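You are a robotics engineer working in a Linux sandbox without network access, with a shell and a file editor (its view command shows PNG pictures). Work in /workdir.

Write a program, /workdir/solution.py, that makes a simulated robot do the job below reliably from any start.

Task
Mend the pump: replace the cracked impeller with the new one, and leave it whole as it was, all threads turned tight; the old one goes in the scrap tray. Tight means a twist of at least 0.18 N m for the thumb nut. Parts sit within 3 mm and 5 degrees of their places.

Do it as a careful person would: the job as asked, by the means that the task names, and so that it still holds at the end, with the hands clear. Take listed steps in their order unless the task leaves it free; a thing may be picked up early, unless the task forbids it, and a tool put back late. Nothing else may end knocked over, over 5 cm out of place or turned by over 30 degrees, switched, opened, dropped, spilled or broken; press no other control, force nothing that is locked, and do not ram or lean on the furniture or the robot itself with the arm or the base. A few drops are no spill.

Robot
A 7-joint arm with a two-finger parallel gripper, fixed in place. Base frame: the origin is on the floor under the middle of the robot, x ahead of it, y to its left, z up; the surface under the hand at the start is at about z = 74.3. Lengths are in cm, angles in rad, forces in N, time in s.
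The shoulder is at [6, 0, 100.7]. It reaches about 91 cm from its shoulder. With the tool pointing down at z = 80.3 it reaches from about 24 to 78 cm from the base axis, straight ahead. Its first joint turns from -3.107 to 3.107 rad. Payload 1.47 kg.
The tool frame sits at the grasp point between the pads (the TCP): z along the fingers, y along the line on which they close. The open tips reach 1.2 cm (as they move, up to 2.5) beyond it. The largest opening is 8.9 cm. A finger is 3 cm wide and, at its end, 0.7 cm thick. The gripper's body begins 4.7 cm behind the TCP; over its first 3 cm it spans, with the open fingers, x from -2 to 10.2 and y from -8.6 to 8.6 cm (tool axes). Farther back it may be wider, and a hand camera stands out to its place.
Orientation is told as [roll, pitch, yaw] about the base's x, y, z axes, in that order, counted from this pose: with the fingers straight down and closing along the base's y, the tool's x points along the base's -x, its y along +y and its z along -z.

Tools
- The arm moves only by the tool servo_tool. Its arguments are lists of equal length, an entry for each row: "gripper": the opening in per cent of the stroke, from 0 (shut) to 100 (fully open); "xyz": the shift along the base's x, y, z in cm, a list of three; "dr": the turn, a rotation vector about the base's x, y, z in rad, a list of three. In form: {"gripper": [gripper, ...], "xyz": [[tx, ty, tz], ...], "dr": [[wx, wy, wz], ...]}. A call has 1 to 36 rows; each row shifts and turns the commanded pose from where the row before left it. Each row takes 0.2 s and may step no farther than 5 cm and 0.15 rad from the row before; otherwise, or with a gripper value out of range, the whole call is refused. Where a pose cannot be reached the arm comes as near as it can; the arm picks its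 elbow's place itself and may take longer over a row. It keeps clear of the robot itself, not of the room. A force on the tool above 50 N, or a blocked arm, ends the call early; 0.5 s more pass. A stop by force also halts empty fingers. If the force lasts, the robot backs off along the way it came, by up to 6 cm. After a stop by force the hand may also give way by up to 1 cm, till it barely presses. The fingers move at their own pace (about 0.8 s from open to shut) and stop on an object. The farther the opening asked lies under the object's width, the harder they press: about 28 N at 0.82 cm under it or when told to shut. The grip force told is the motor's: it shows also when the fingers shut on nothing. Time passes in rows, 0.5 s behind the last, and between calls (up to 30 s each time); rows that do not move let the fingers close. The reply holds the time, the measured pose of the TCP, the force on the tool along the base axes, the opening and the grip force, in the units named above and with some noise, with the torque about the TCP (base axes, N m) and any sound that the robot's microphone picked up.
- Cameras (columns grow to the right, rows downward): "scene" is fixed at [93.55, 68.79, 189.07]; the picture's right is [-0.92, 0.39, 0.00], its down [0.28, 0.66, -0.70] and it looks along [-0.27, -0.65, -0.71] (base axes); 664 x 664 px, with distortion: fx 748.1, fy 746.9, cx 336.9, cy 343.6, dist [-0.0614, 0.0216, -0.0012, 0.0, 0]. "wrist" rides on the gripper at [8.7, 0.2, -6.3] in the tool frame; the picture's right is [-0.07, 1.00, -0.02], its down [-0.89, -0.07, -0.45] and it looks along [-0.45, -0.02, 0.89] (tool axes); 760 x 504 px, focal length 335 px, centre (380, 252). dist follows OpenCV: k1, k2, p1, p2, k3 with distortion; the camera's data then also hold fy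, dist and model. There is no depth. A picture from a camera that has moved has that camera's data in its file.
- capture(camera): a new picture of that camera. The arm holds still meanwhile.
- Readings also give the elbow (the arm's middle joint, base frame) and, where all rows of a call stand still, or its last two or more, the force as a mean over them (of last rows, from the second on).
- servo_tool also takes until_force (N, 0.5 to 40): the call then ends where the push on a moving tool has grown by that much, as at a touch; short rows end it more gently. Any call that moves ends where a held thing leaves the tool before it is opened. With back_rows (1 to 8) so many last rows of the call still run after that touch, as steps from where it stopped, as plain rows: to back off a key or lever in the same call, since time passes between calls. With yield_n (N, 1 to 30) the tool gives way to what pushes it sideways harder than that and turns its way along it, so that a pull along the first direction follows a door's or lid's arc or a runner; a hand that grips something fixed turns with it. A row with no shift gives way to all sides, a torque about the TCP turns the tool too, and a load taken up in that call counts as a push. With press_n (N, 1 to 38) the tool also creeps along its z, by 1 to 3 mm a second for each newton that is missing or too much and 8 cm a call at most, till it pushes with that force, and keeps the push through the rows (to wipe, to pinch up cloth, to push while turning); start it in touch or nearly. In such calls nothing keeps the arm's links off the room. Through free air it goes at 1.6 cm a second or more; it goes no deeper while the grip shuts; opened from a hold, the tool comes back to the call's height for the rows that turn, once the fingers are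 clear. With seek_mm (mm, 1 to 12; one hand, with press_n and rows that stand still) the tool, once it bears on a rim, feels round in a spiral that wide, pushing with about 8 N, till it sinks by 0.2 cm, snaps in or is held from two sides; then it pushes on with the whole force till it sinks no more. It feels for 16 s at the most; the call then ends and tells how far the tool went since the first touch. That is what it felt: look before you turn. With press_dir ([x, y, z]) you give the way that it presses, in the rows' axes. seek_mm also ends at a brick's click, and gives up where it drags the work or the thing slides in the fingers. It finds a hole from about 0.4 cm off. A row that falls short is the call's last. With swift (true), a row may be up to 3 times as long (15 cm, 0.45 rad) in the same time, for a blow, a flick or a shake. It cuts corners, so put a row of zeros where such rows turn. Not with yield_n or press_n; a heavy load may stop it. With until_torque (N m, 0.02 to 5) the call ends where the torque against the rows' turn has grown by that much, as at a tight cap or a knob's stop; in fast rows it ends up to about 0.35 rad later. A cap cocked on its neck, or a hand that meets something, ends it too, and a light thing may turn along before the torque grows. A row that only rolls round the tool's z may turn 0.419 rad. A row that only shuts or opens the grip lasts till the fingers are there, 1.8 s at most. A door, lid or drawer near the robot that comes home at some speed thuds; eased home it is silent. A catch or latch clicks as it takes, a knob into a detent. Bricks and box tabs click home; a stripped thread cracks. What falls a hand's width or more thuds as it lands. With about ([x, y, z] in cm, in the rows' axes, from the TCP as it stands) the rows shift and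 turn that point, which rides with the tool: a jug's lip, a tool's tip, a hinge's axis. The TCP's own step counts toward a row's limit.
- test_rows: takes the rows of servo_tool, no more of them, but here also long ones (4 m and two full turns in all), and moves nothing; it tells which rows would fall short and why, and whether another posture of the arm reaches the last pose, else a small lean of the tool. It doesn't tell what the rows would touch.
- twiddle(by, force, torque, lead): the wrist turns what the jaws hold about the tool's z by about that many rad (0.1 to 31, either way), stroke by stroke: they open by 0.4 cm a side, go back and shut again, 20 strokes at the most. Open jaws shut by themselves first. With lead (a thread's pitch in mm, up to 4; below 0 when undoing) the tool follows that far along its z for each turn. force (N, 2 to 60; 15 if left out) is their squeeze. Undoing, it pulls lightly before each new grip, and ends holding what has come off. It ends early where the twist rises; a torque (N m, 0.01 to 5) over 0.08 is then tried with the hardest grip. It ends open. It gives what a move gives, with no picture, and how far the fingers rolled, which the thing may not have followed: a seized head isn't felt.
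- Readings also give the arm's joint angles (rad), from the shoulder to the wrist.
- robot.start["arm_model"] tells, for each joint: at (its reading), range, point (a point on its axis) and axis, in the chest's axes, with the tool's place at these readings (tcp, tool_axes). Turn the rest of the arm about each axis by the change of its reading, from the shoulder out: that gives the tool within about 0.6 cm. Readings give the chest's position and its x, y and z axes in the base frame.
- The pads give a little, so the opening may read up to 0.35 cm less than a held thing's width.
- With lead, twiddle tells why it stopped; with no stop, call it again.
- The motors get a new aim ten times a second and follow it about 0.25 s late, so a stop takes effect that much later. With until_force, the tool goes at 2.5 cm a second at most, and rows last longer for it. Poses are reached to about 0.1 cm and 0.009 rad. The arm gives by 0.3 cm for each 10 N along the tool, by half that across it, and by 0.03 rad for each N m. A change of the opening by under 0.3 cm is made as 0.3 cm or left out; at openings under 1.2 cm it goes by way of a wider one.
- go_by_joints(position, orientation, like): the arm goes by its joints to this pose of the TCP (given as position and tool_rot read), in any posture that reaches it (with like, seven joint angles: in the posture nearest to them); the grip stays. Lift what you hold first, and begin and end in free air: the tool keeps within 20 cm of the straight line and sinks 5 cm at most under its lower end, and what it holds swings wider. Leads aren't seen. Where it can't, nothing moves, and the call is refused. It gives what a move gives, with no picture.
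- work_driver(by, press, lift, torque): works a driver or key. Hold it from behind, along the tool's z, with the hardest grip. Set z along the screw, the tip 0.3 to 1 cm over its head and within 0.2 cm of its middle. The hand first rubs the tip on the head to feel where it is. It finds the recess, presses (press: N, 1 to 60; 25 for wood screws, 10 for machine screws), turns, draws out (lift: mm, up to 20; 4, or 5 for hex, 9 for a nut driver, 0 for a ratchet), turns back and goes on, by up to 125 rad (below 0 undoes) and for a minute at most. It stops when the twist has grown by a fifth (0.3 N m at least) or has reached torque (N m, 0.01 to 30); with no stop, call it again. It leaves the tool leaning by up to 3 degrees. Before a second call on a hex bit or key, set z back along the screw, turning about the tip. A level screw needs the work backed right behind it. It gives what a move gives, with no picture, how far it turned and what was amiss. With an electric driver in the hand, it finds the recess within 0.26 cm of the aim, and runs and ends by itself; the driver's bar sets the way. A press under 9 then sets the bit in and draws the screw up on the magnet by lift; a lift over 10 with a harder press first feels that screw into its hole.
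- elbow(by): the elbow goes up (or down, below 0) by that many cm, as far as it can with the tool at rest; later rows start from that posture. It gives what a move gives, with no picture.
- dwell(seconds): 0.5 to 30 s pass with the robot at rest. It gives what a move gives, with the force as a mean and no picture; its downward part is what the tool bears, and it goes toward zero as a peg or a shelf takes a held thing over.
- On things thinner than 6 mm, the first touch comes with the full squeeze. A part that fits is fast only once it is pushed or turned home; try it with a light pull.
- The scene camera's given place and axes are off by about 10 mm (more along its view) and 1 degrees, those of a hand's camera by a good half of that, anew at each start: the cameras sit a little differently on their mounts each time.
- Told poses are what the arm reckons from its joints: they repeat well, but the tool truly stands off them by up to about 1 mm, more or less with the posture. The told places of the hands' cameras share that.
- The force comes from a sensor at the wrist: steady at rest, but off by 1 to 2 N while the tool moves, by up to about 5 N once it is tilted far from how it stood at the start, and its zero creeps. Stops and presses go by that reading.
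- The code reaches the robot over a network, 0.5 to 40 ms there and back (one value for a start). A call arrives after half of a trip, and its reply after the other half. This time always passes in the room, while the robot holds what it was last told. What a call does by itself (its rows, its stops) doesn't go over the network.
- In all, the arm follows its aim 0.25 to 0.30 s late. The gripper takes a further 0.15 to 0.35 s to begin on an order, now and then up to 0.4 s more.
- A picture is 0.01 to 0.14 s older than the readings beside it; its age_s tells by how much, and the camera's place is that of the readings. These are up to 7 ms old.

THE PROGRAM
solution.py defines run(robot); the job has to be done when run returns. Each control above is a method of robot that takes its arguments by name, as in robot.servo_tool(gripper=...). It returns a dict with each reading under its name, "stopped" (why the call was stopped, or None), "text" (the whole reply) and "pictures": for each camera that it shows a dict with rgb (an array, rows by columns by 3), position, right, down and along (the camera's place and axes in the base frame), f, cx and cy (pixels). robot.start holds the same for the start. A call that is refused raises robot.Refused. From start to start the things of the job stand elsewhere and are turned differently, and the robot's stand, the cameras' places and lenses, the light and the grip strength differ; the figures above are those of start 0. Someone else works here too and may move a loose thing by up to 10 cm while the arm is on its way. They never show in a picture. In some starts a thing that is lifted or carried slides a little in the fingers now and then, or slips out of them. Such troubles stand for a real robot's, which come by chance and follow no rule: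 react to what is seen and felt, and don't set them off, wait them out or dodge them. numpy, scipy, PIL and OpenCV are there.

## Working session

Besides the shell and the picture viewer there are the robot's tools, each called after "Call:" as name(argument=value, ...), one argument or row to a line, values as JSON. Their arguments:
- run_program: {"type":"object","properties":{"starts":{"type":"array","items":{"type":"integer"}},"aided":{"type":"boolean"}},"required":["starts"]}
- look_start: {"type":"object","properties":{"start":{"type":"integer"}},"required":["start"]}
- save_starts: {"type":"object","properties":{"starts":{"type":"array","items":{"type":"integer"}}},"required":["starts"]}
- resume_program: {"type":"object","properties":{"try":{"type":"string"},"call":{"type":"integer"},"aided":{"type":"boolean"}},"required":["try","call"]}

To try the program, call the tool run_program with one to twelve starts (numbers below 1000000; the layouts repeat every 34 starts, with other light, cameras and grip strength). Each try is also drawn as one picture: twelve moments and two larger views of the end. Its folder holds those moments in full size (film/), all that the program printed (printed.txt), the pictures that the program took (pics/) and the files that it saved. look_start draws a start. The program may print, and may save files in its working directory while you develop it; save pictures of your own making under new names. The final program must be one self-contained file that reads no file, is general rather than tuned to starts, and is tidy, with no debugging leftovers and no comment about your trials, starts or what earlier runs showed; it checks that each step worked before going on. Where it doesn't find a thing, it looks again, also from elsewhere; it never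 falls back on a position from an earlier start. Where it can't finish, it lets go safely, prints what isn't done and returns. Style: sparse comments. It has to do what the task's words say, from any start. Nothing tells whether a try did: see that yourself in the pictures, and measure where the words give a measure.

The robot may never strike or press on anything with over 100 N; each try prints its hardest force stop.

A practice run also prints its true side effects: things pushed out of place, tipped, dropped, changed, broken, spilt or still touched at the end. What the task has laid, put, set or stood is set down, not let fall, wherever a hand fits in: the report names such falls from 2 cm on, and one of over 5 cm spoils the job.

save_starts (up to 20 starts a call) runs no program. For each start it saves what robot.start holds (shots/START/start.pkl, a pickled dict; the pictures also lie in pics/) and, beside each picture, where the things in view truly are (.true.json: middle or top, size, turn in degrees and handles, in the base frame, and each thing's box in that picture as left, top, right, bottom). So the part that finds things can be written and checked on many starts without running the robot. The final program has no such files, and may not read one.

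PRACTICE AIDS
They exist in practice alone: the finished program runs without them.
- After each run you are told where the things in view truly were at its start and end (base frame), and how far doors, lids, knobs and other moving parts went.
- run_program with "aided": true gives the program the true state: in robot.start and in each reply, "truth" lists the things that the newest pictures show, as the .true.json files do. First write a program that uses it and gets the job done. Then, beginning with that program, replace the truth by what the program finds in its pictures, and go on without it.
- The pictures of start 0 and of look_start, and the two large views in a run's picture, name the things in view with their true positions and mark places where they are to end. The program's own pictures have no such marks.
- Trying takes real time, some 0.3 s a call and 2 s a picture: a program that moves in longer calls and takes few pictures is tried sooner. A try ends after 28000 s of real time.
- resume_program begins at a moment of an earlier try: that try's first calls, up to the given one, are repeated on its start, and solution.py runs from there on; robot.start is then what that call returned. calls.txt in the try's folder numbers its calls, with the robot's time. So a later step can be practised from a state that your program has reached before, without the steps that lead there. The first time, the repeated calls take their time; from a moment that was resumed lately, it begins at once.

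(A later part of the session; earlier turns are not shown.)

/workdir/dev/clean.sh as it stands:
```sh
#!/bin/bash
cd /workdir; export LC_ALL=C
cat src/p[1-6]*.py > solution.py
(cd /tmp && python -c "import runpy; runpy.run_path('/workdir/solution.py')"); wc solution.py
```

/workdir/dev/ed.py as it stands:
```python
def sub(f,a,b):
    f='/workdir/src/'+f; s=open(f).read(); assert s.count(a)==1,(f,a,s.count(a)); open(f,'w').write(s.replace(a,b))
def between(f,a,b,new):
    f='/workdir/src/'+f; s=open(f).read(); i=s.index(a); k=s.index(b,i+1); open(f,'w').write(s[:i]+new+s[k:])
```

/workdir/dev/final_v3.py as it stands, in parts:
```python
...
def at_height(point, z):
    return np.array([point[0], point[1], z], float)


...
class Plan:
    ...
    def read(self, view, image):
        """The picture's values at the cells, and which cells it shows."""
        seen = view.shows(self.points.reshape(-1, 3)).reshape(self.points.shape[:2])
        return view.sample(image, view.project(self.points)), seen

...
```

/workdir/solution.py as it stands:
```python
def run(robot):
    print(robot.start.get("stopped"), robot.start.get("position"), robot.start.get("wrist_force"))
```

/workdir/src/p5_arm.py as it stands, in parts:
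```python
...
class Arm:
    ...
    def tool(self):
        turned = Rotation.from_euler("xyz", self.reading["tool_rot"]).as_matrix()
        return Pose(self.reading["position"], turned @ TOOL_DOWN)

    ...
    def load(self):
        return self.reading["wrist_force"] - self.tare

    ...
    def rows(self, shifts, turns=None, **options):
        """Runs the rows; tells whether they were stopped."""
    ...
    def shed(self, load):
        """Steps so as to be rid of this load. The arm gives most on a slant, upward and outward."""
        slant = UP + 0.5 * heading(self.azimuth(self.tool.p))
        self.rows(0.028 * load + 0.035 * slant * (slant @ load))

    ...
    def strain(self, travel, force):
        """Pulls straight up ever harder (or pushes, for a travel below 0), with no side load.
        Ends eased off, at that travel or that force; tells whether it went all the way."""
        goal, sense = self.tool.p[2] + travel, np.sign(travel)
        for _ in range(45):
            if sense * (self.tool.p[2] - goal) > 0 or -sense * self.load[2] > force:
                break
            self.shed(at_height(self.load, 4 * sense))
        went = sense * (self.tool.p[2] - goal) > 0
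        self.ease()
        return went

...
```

```bash
cd /workdir && python3 - <<'E'
exec(open('/workdir/dev/ed.py').read())
sub('p5_arm.py','''        self.rows(0.028 * load + 0.035 * slant * (slant @ load))''','''        return self.rows(0.028 * load + 0.035 * slant * (slant @ load))''')
sub('p5_arm.py','''            if sense * (self.tool.p[2] - goal) > 0 or -sense * self.load[2] > force:
                break
            self.shed(at_height(self.load, 4 * sense))
''','''            enough = sense * (self.tool.p[2] - goal) > 0 or -sense * self.load[2] > force
            if enough or self.shed(at_height(self.load, 4 * sense)):
                break
''')
sub('p5_arm.py','Ends eased off, at that travel or that force; tells','Ends eased off, at that travel, that force or a stop; tells')
E
dev/clean.sh; diff dev/final_v3.py solution.py; awk 'length>120' solution.py; grep -n -E "DBG|Spy|BLOB|open\(|truth" solution.py; cp solution.py dev/final_v4.py; md5sum solution.py
```

```text
 1822  9656 84658 solution.py
849c849
<         self.rows(0.028 * load + 0.035 * slant * (slant @ load))
---
>         return self.rows(0.028 * load + 0.035 * slant * (slant @ load))
858c858
<         Ends eased off, at that travel or that force; tells whether it went all the way."""
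---
>         Ends eased off, at that travel, that force or a stop; tells whether it went all the way."""
861c861,862
<             if sense * (self.tool.p[2] - goal) > 0 or -sense * self.load[2] > force:
---
>             enough = sense * (self.tool.p[2] - goal) > 0 or -sense * self.load[2] > force
>             if enough or self.shed(at_height(self.load, 4 * sense)):
863d863
<             self.shed(at_height(self.load, 4 * sense))
ccebdd08aa19368c35bf8d6f9d3a8719  solution.py
```

Call:
run_program(
  starts=[8023,8024,8025,8026,8027,8028,8029,8030,8031,8032,8033,8049],
)

```text
start 8023: the program ran to its end; ended at 978 s after 527 calls; force stops 0; side effects: none; picture: runs/061_start8023/film.png
truly, at the start (base frame, cm): new impeller middle [32.2, -48.7, 75.4], turned -101.0 degrees; pump housing middle [50.2, -32.9, 88.2], turned -132.0 degrees; pump strainer middle [51.9, -34.4, 90.1], turned -132.0 degrees; thumb nut middle [56.2, -29.7, 90.0], turned -132.0 degrees; thumb nut middle [47.5, -39.2, 90.0], turned -132.0 degrees; sump scrap top [45.6, -57.2, 74.5], turned -145.0 degrees
truly, at the end (base frame, cm): pump housing middle [50.2, -33.0, 88.2], turned -133.0 degrees; pump strainer middle [51.8, -34.5, 90.1], turned -133.0 degrees; thumb nut middle [56.2, -29.7, 90.0], turned -118.0 degrees; thumb nut middle [47.5, -39.2, 90.0], turned -101.0 degrees; cracked impeller middle [45.6, -57.1, 75.8], turned -133.0 degrees; sump scrap top [45.6, -57.2, 74.5], turned -145.0 degrees; scrap tray middle [45.6, -57.2, 75.3], turned -145.0 degrees
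The pump is mended, and the cracked impeller is in the scrap tray.

start 8024: the program ran to its end; ended at 981 s after 515 calls; force stops 0; side effects: none; picture: runs/061_start8024/film.png
truly, at the start (base frame, cm): new impeller middle [24.9, -33.9, 75.6], turned 53.0 degrees; pump housing middle [58.3, -28.2, 89.0], turned -133.0 degrees; pump strainer middle [60.0, -29.8, 90.9], turned -133.0 degrees; thumb nut middle [64.7, -24.9, 90.9], turned -133.0 degrees; thumb nut middle [55.4, -34.6, 90.9], turned -133.0 degrees; sump scrap top [41.4, -40.6, 74.7], turned -129.0 degrees; scrap tray middle [41.4, -40.6, 75.5], turned -129.0 degrees
truly, at the end (base frame, cm): pump housing middle [58.4, -28.2, 89.0], turned -133.0 degrees; pump strainer middle [60.1, -29.8, 90.9], turned -133.0 degrees; thumb nut middle [64.7, -24.9, 90.9], turned -54.0 degrees; thumb nut middle [55.4, -34.6, 90.9], turned -56.0 degrees; cracked impeller middle [41.5, -40.7, 76.0], turned -163.0 degrees; sump scrap top [41.4, -40.6, 74.7], turned -129.0 degrees; scrap tray middle [41.4, -40.6, 75.5], turned -129.0 degrees
The pump is mended, and the cracked impeller is in the scrap tray.

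start 8025: the program ran to its end; ended at 963 s after 507 calls; force stops 0; side effects: none; picture: runs/061_start8025/film.png
truly, at the start (base frame, cm): new impeller middle [22.3, -37.0, 74.9], turned -13.0 degrees; pump housing middle [49.6, -23.8, 87.1], turned -121.0 degrees; pump strainer middle [51.4, -24.9, 88.8], turned -121.0 degrees; thumb nut middle [54.6, -19.7, 88.8], turned -121.0 degrees; thumb nut middle [48.2, -30.1, 88.8], turned -121.0 degrees; sump scrap top [38.6, -42.0, 74.1], turned -27.0 degrees
truly, at the end (base frame, cm): pump housing middle [49.7, -23.8, 87.1], turned -122.0 degrees; pump strainer middle [51.5, -24.8, 88.8], turned -122.0 degrees; thumb nut middle [54.6, -19.7, 88.8], turned -73.0 degrees; thumb nut middle [48.2, -30.1, 88.8], turned -67.0 degrees; cracked impeller middle [38.4, -42.2, 75.3], turned -92.0 degrees; sump scrap top [38.6, -42.0, 74.1], turned -27.0 degrees; scrap tray middle [38.6, -42.0, 75.0], turned -27.0 degrees; leaflet middle [78.5, -20.7, 86.8], turned -113.0 degrees
The pump is mended, and the cracked impeller is in the scrap tray.

start 8026: the program ran to its end; ended at 922 s after 497 calls; force stops 0; side effects: none; picture: runs/061_start8026/film.png
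truly, at the start (base frame, cm): new impeller middle [12.0, -47.8, 75.7], turned 136.0 degrees; pump housing middle [37.1, -45.2, 88.0], turned -142.0 degrees; pump strainer middle [38.4, -46.9, 89.8], turned -142.0 degrees; thumb nut middle [43.3, -43.1, 89.7], turned -142.0 degrees; thumb nut middle [33.5, -50.7, 89.7], turned -142.0 degrees; sump scrap top [17.4, -62.4, 74.9], turned -128.0 degrees; scrap tray middle [17.4, -62.4, 75.7], turned -128.0 degrees
truly, at the end (base frame, cm): pump housing middle [37.2, -45.1, 88.0], turned -142.0 degrees; pump strainer middle [38.5, -46.8, 89.8], turned -142.0 degrees; thumb nut middle [43.3, -43.1, 89.7], turned -52.0 degrees; thumb nut middle [33.5, -50.7, 89.7], turned -57.0 degrees; cracked impeller middle [17.4, -62.3, 76.1], turned -22.0 degrees; sump scrap top [17.4, -62.4, 74.9], turned -128.0 degrees; scrap tray middle [17.4, -62.4, 75.7], turned -128.0 degrees; leaflet middle [69.4, -46.0, 86.8], turned -133.0 degrees
The pump is mended, and the cracked impeller is in the scrap tray.

start 8027: the program ran to its end; ended at 976 s after 533 calls; force stops 0; side effects: none; picture: runs/061_start8027/film.png
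truly, at the start (base frame, cm): new impeller middle [12.1, -43.9, 74.4], turned -79.0 degrees; pump housing middle [41.2, -42.1, 87.1], turned -146.0 degrees; pump strainer middle [42.4, -43.9, 88.8], turned -146.0 degrees; thumb nut middle [47.7, -40.4, 88.8], turned -146.0 degrees; thumb nut middle [37.1, -47.5, 88.8], turned -146.0 degrees; sump scrap top [24.7, -56.8, 73.5], turned -168.0 degrees
truly, at the end (base frame, cm): pump housing middle [41.1, -42.1, 87.1], turned -146.0 degrees; pump strainer middle [42.4, -44.0, 88.8], turned -146.0 degrees; thumb nut middle [47.7, -40.4, 88.8], turned 158.0 degrees; thumb nut middle [37.1, -47.5, 88.8], turned 158.0 degrees; cracked impeller middle [24.8, -56.7, 74.8], turned -116.0 degrees; sump scrap top [24.7, -56.8, 73.5], turned -168.0 degrees; scrap tray middle [24.7, -56.8, 74.4], turned -168.0 degrees
The pump is mended, and the cracked impeller is in the scrap tray.

start 8028: the program ran to its end; ended at 914 s after 516 calls; force stops 0; side effects: none; picture: runs/061_start8028/film.png
truly, at the start (base frame, cm): new impeller middle [22.7, -49.1, 76.2], turned 107.0 degrees; pump housing middle [35.1, -55.7, 88.4], turned -148.0 degrees; pump strainer middle [36.2, -57.5, 90.1], turned -148.0 degrees; thumb nut middle [41.4, -54.3, 90.0], turned -148.0 degrees; thumb nut middle [31.0, -60.7, 90.0], turned -148.0 degrees; sump scrap top [24.4, -75.5, 75.4], turned -158.0 degrees
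truly, at the end (base frame, cm): pump housing middle [35.0, -55.7, 88.4], turned -149.0 degrees; pump strainer middle [36.3, -57.5, 90.1], turned -148.0 degrees; thumb nut middle [41.4, -54.3, 90.0], turned 112.0 degrees; thumb nut middle [31.0, -60.7, 90.0], turned 118.0 degrees; cracked impeller middle [24.0, -75.2, 76.6], turned -146.0 degrees; sump scrap top [24.4, -75.5, 75.4], turned -158.0 degrees; scrap tray middle [24.4, -75.5, 76.2], turned -158.0 degrees; leaflet middle [67.7, -64.9, 87.7], turned -132.0 degrees
The pump is mended, and the cracked impeller is in the scrap tray.

start 8029: the program ran to its end; ended at 925 s after 514 calls; force stops 0; side effects: none; picture: runs/061_start8029/film.png
truly, at the start (base frame, cm): new impeller middle [61.4, -23.4, 75.4], turned 44.0 degrees; pump housing middle [50.6, -35.0, 87.6], turned -133.0 degrees; pump strainer middle [52.1, -36.5, 89.3], turned -133.0 degrees; thumb nut middle [56.3, -32.0, 89.3], turned -133.0 degrees; thumb nut middle [47.9, -41.0, 89.3], turned -133.0 degrees; sump scrap top [32.2, -36.6, 74.5], turned -129.0 degrees
truly, at the end (base frame, cm): pump housing middle [50.6, -35.0, 87.6], turned -134.0 degrees; pump strainer middle [52.1, -36.6, 89.3], turned -133.0 degrees; thumb nut middle [56.3, -32.0, 89.3], turned 88.0 degrees; thumb nut middle [47.9, -41.0, 89.3], turned 100.0 degrees; cracked impeller middle [32.2, -36.5, 75.8], turned -133.0 degrees; sump scrap top [32.2, -36.6, 74.5], turned -129.0 degrees; scrap tray middle [32.2, -36.6, 75.4], turned -129.0 degrees; leaflet middle [81.9, -43.1, 86.8], turned -141.0 degrees
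The pump is mended, and the cracked impeller is in the scrap tray.

start 8030: the program ran to its end; ended at 944 s after 504 calls; force stops 0; side effects: none; picture: runs/061_start8030/film.png
truly, at the start (base frame, cm): new impeller middle [40.7, -32.2, 76.3], turned 99.0 degrees; pump housing middle [53.2, -25.4, 88.9], turned -120.0 degrees; pump strainer middle [55.2, -26.5, 90.7], turned -120.0 degrees; thumb nut middle [58.4, -21.0, 90.7], turned -120.0 degrees; thumb nut middle [51.9, -32.0, 90.7], turned -120.0 degrees; sump scrap top [50.5, -46.5, 75.4], turned -138.0 degrees
truly, at the end (base frame, cm): pump housing middle [53.3, -25.3, 88.9], turned -120.0 degrees; pump strainer middle [55.1, -26.5, 90.7], turned -120.0 degrees; thumb nut middle [58.4, -21.0, 90.7], turned 5.0 degrees; thumb nut middle [51.9, -32.0, 90.7], turned 31.0 degrees; cracked impeller middle [50.4, -46.4, 76.6], turned -90.0 degrees; sump scrap top [50.5, -46.5, 75.4], turned -138.0 degrees; scrap tray middle [50.5, -46.5, 76.2], turned -138.0 degrees; leaflet middle [86.7, -24.5, 87.9], turned -111.0 degrees
The pump is mended, and the cracked impeller is in the scrap tray.

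start 8031: the program ran to its end; ended at 928 s after 491 calls; force stops 0; side effects: none; picture: runs/061_start8031/film.png
truly, at the start (base frame, cm): new impeller middle [31.7, -38.4, 74.7], turned 54.0 degrees; pump housing middle [51.9, -43.6, 87.8], turned -132.0 degrees; pump strainer middle [53.6, -45.1, 89.6], turned -132.0 degrees; thumb nut middle [58.0, -40.2, 89.5], turned -132.0 degrees; thumb nut middle [49.2, -50.0, 89.5], turned -132.0 degrees; sump scrap top [36.8, -59.5, 73.7], turned 48.0 degrees
truly, at the end (base frame, cm): pump housing middle [51.9, -43.6, 87.8], turned -132.0 degrees; pump strainer middle [53.7, -45.1, 89.6], turned -132.0 degrees; thumb nut middle [58.0, -40.2, 89.6], turned -66.0 degrees; thumb nut middle [49.2, -50.0, 89.6], turned -40.0 degrees; cracked impeller middle [36.8, -59.5, 75.1], turned -42.0 degrees; sump scrap top [36.8, -59.5, 73.7], turned 48.0 degrees; scrap tray middle [36.8, -59.5, 74.6], turned 48.0 degrees; leaflet middle [80.1, -47.3, 86.5], turned -133.0 degrees
The pump is mended, and the cracked impeller is in the scrap tray.

start 8032: the program ran to its end; ended at 877 s after 480 calls; force stops 0; side effects: none; picture: runs/061_start8032/film.png
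truly, at the start (base frame, cm): new impeller middle [37.7, -36.3, 75.1], turned -86.0 degrees; pump housing middle [54.6, -41.4, 88.4], turned -141.0 degrees; pump strainer middle [56.1, -43.2, 90.2], turned -141.0 degrees; thumb nut middle [61.2, -39.0, 90.2], turned -141.0 degrees; thumb nut middle [50.9, -47.4, 90.2], turned -141.0 degrees; sump scrap top [38.7, -54.7, 74.1], turned -162.0 degrees
truly, at the end (base frame, cm): pump housing middle [54.7, -41.4, 88.4], turned -141.0 degrees; pump strainer middle [56.1, -43.2, 90.2], turned -141.0 degrees; thumb nut middle [61.2, -39.0, 90.2], turned -97.0 degrees; thumb nut middle [50.9, -47.4, 90.2], turned -99.0 degrees; cracked impeller middle [38.7, -54.7, 75.5], turned 9.0 degrees; sump scrap top [38.7, -54.7, 74.2], turned -162.0 degrees; scrap tray middle [38.7, -54.7, 75.0], turned -162.0 degrees; leaflet middle [83.6, -50.4, 86.6], turned -136.0 degrees
The pump is mended, and the cracked impeller is in the scrap tray.

start 8033: the program ran to its end; ended at 1024 s after 538 calls; force stops 0; side effects: none; picture: runs/061_start8033/film.png
truly, at the start (base frame, cm): new impeller middle [26.2, -23.0, 75.6], turned 137.0 degrees; pump housing middle [44.4, -31.5, 88.3], turned -130.0 degrees; pump strainer middle [46.1, -32.9, 90.1], turned -130.0 degrees; thumb nut middle [50.2, -28.0, 90.0], turned -130.0 degrees; thumb nut middle [42.1, -37.8, 90.0], turned -130.0 degrees; sump scrap top [32.3, -50.7, 74.7], turned 33.0 degrees
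truly, at the end (base frame, cm): pump housing middle [44.5, -31.4, 88.3], turned -130.0 degrees; pump strainer middle [46.1, -32.9, 90.1], turned -130.0 degrees; thumb nut middle [50.2, -28.0, 90.0], turned 16.0 degrees; thumb nut middle [42.1, -37.8, 90.0], turned 35.0 degrees; cracked impeller middle [32.4, -50.7, 76.0], turned -130.0 degrees; sump scrap top [32.3, -50.7, 74.7], turned 33.0 degrees; scrap tray middle [32.3, -50.7, 75.6], turned 33.0 degrees; leaflet middle [75.0, -34.7, 87.6], turned -135.0 degrees
The pump is mended, and the cracked impeller is in the scrap tray.

start 8049: the program ran to its end; ended at 951 s after 522 calls; force stops 0; side effects: none; picture: runs/061_start8049/film.png
truly, at the start (base frame, cm): new impeller middle [43.5, -49.8, 74.4], turned -6.0 degrees; pump housing middle [57.0, -31.9, 86.2], turned -128.0 degrees; pump strainer middle [58.6, -33.2, 87.9], turned -128.0 degrees; thumb nut middle [62.2, -28.5, 87.8], turned -128.0 degrees; thumb nut middle [55.0, -37.9, 87.8], turned -128.0 degrees; sump scrap top [54.9, -58.9, 73.6], turned -114.0 degrees
truly, at the end (base frame, cm): pump housing middle [57.0, -31.9, 86.2], turned -128.0 degrees; pump strainer middle [58.6, -33.3, 87.9], turned -128.0 degrees; thumb nut middle [62.2, -28.5, 87.8], turned -10.0 degrees; thumb nut middle [55.0, -37.9, 87.8], turned -2.0 degrees; cracked impeller middle [54.7, -58.8, 74.8], turned -94.0 degrees; sump scrap top [54.9, -58.9, 73.6], turned -114.0 degrees; scrap tray middle [54.9, -58.9, 74.4], turned -114.0 degrees
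The pump is mended, and the cracked impeller is in the scrap tray.
```

```bash
cd /workdir && grep -c dwell runs/061_*/calls.txt | sed 's/runs.061_start//; s/.calls.txt//' | paste -s; grep dwell runs/061_*/calls.txt; md5sum solution.py runs/061_start8049/solution.py; head -24 solution.py; grep -n -i -E "#.*(trial|start [0-9]|run [0-9]|earlier|debug)" solution.py; grep -n "print(" solution.py; python3 - <<'E'
import glob, numpy as np
from PIL import Image
ims=[np.array(Image.open(f).convert('RGB').crop((658,600,1262,1000)).resize((362,240))) for f in sorted(glob.glob('runs/061_*/film.png'))]
Image.fromarray(np.vstack([np.hstack(ims[i:i+4]) for i in (0,4,8)])).save('v/ends.png')
E
```

```text
8023:0	8024:0	8025:0	8026:0	8027:0	8028:0	8029:0	8030:0	8031:0	8032:0	8033:0	8049:0
ccebdd08aa19368c35bf8d6f9d3a8719  solution.py
ccebdd08aa19368c35bf8d6f9d3a8719  runs/061_start8049/solution.py
"""Mends the pump: strips it, changes the impeller and builds it up again."""
from collections import namedtuple
from contextlib import suppress
from copy import copy
from functools import cached_property, partial
from itertools import chain, islice, product

import cv2
import numpy as np
from scipy import ndimage
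from scipy.optimize import least_squares
from scipy.spatial.transform import Rotation

UP = np.array([0.0, 0.0, 1.0])
TOOL_DOWN = np.diag([-1.0, 1.0, -1.0])
STROKE = 8.88


def turn(vector):
    return Rotation.from_rotvec(vector).as_matrix()


def rotation_vector(matrix):
    return Rotation.from_matrix(matrix).as_rotvec()
1819:        print("The pump is mended, and the cracked impeller is in the scrap tray.")
1821:        print(f"Stopped: {trouble}. Not done: {'; '.join(name for name, _ in steps)}.")
```

View /workdir/v/ends.png

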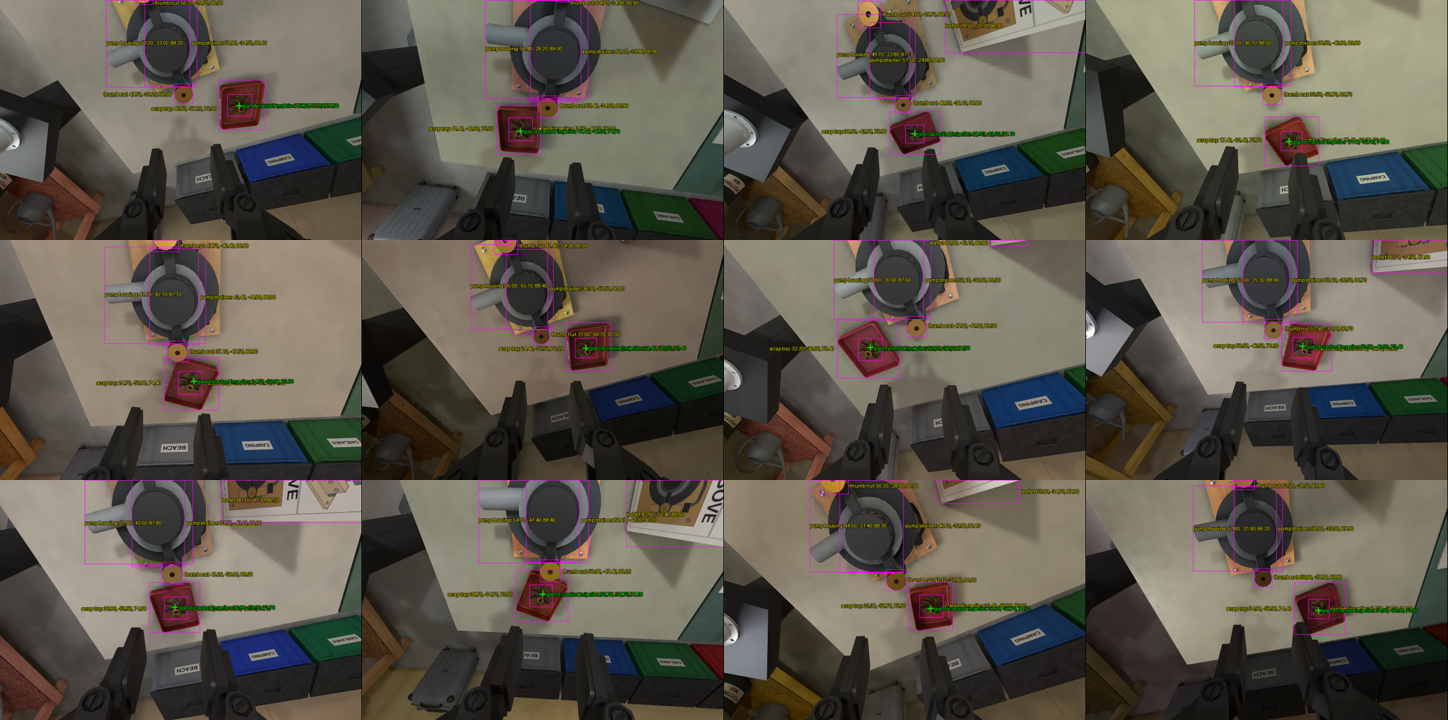

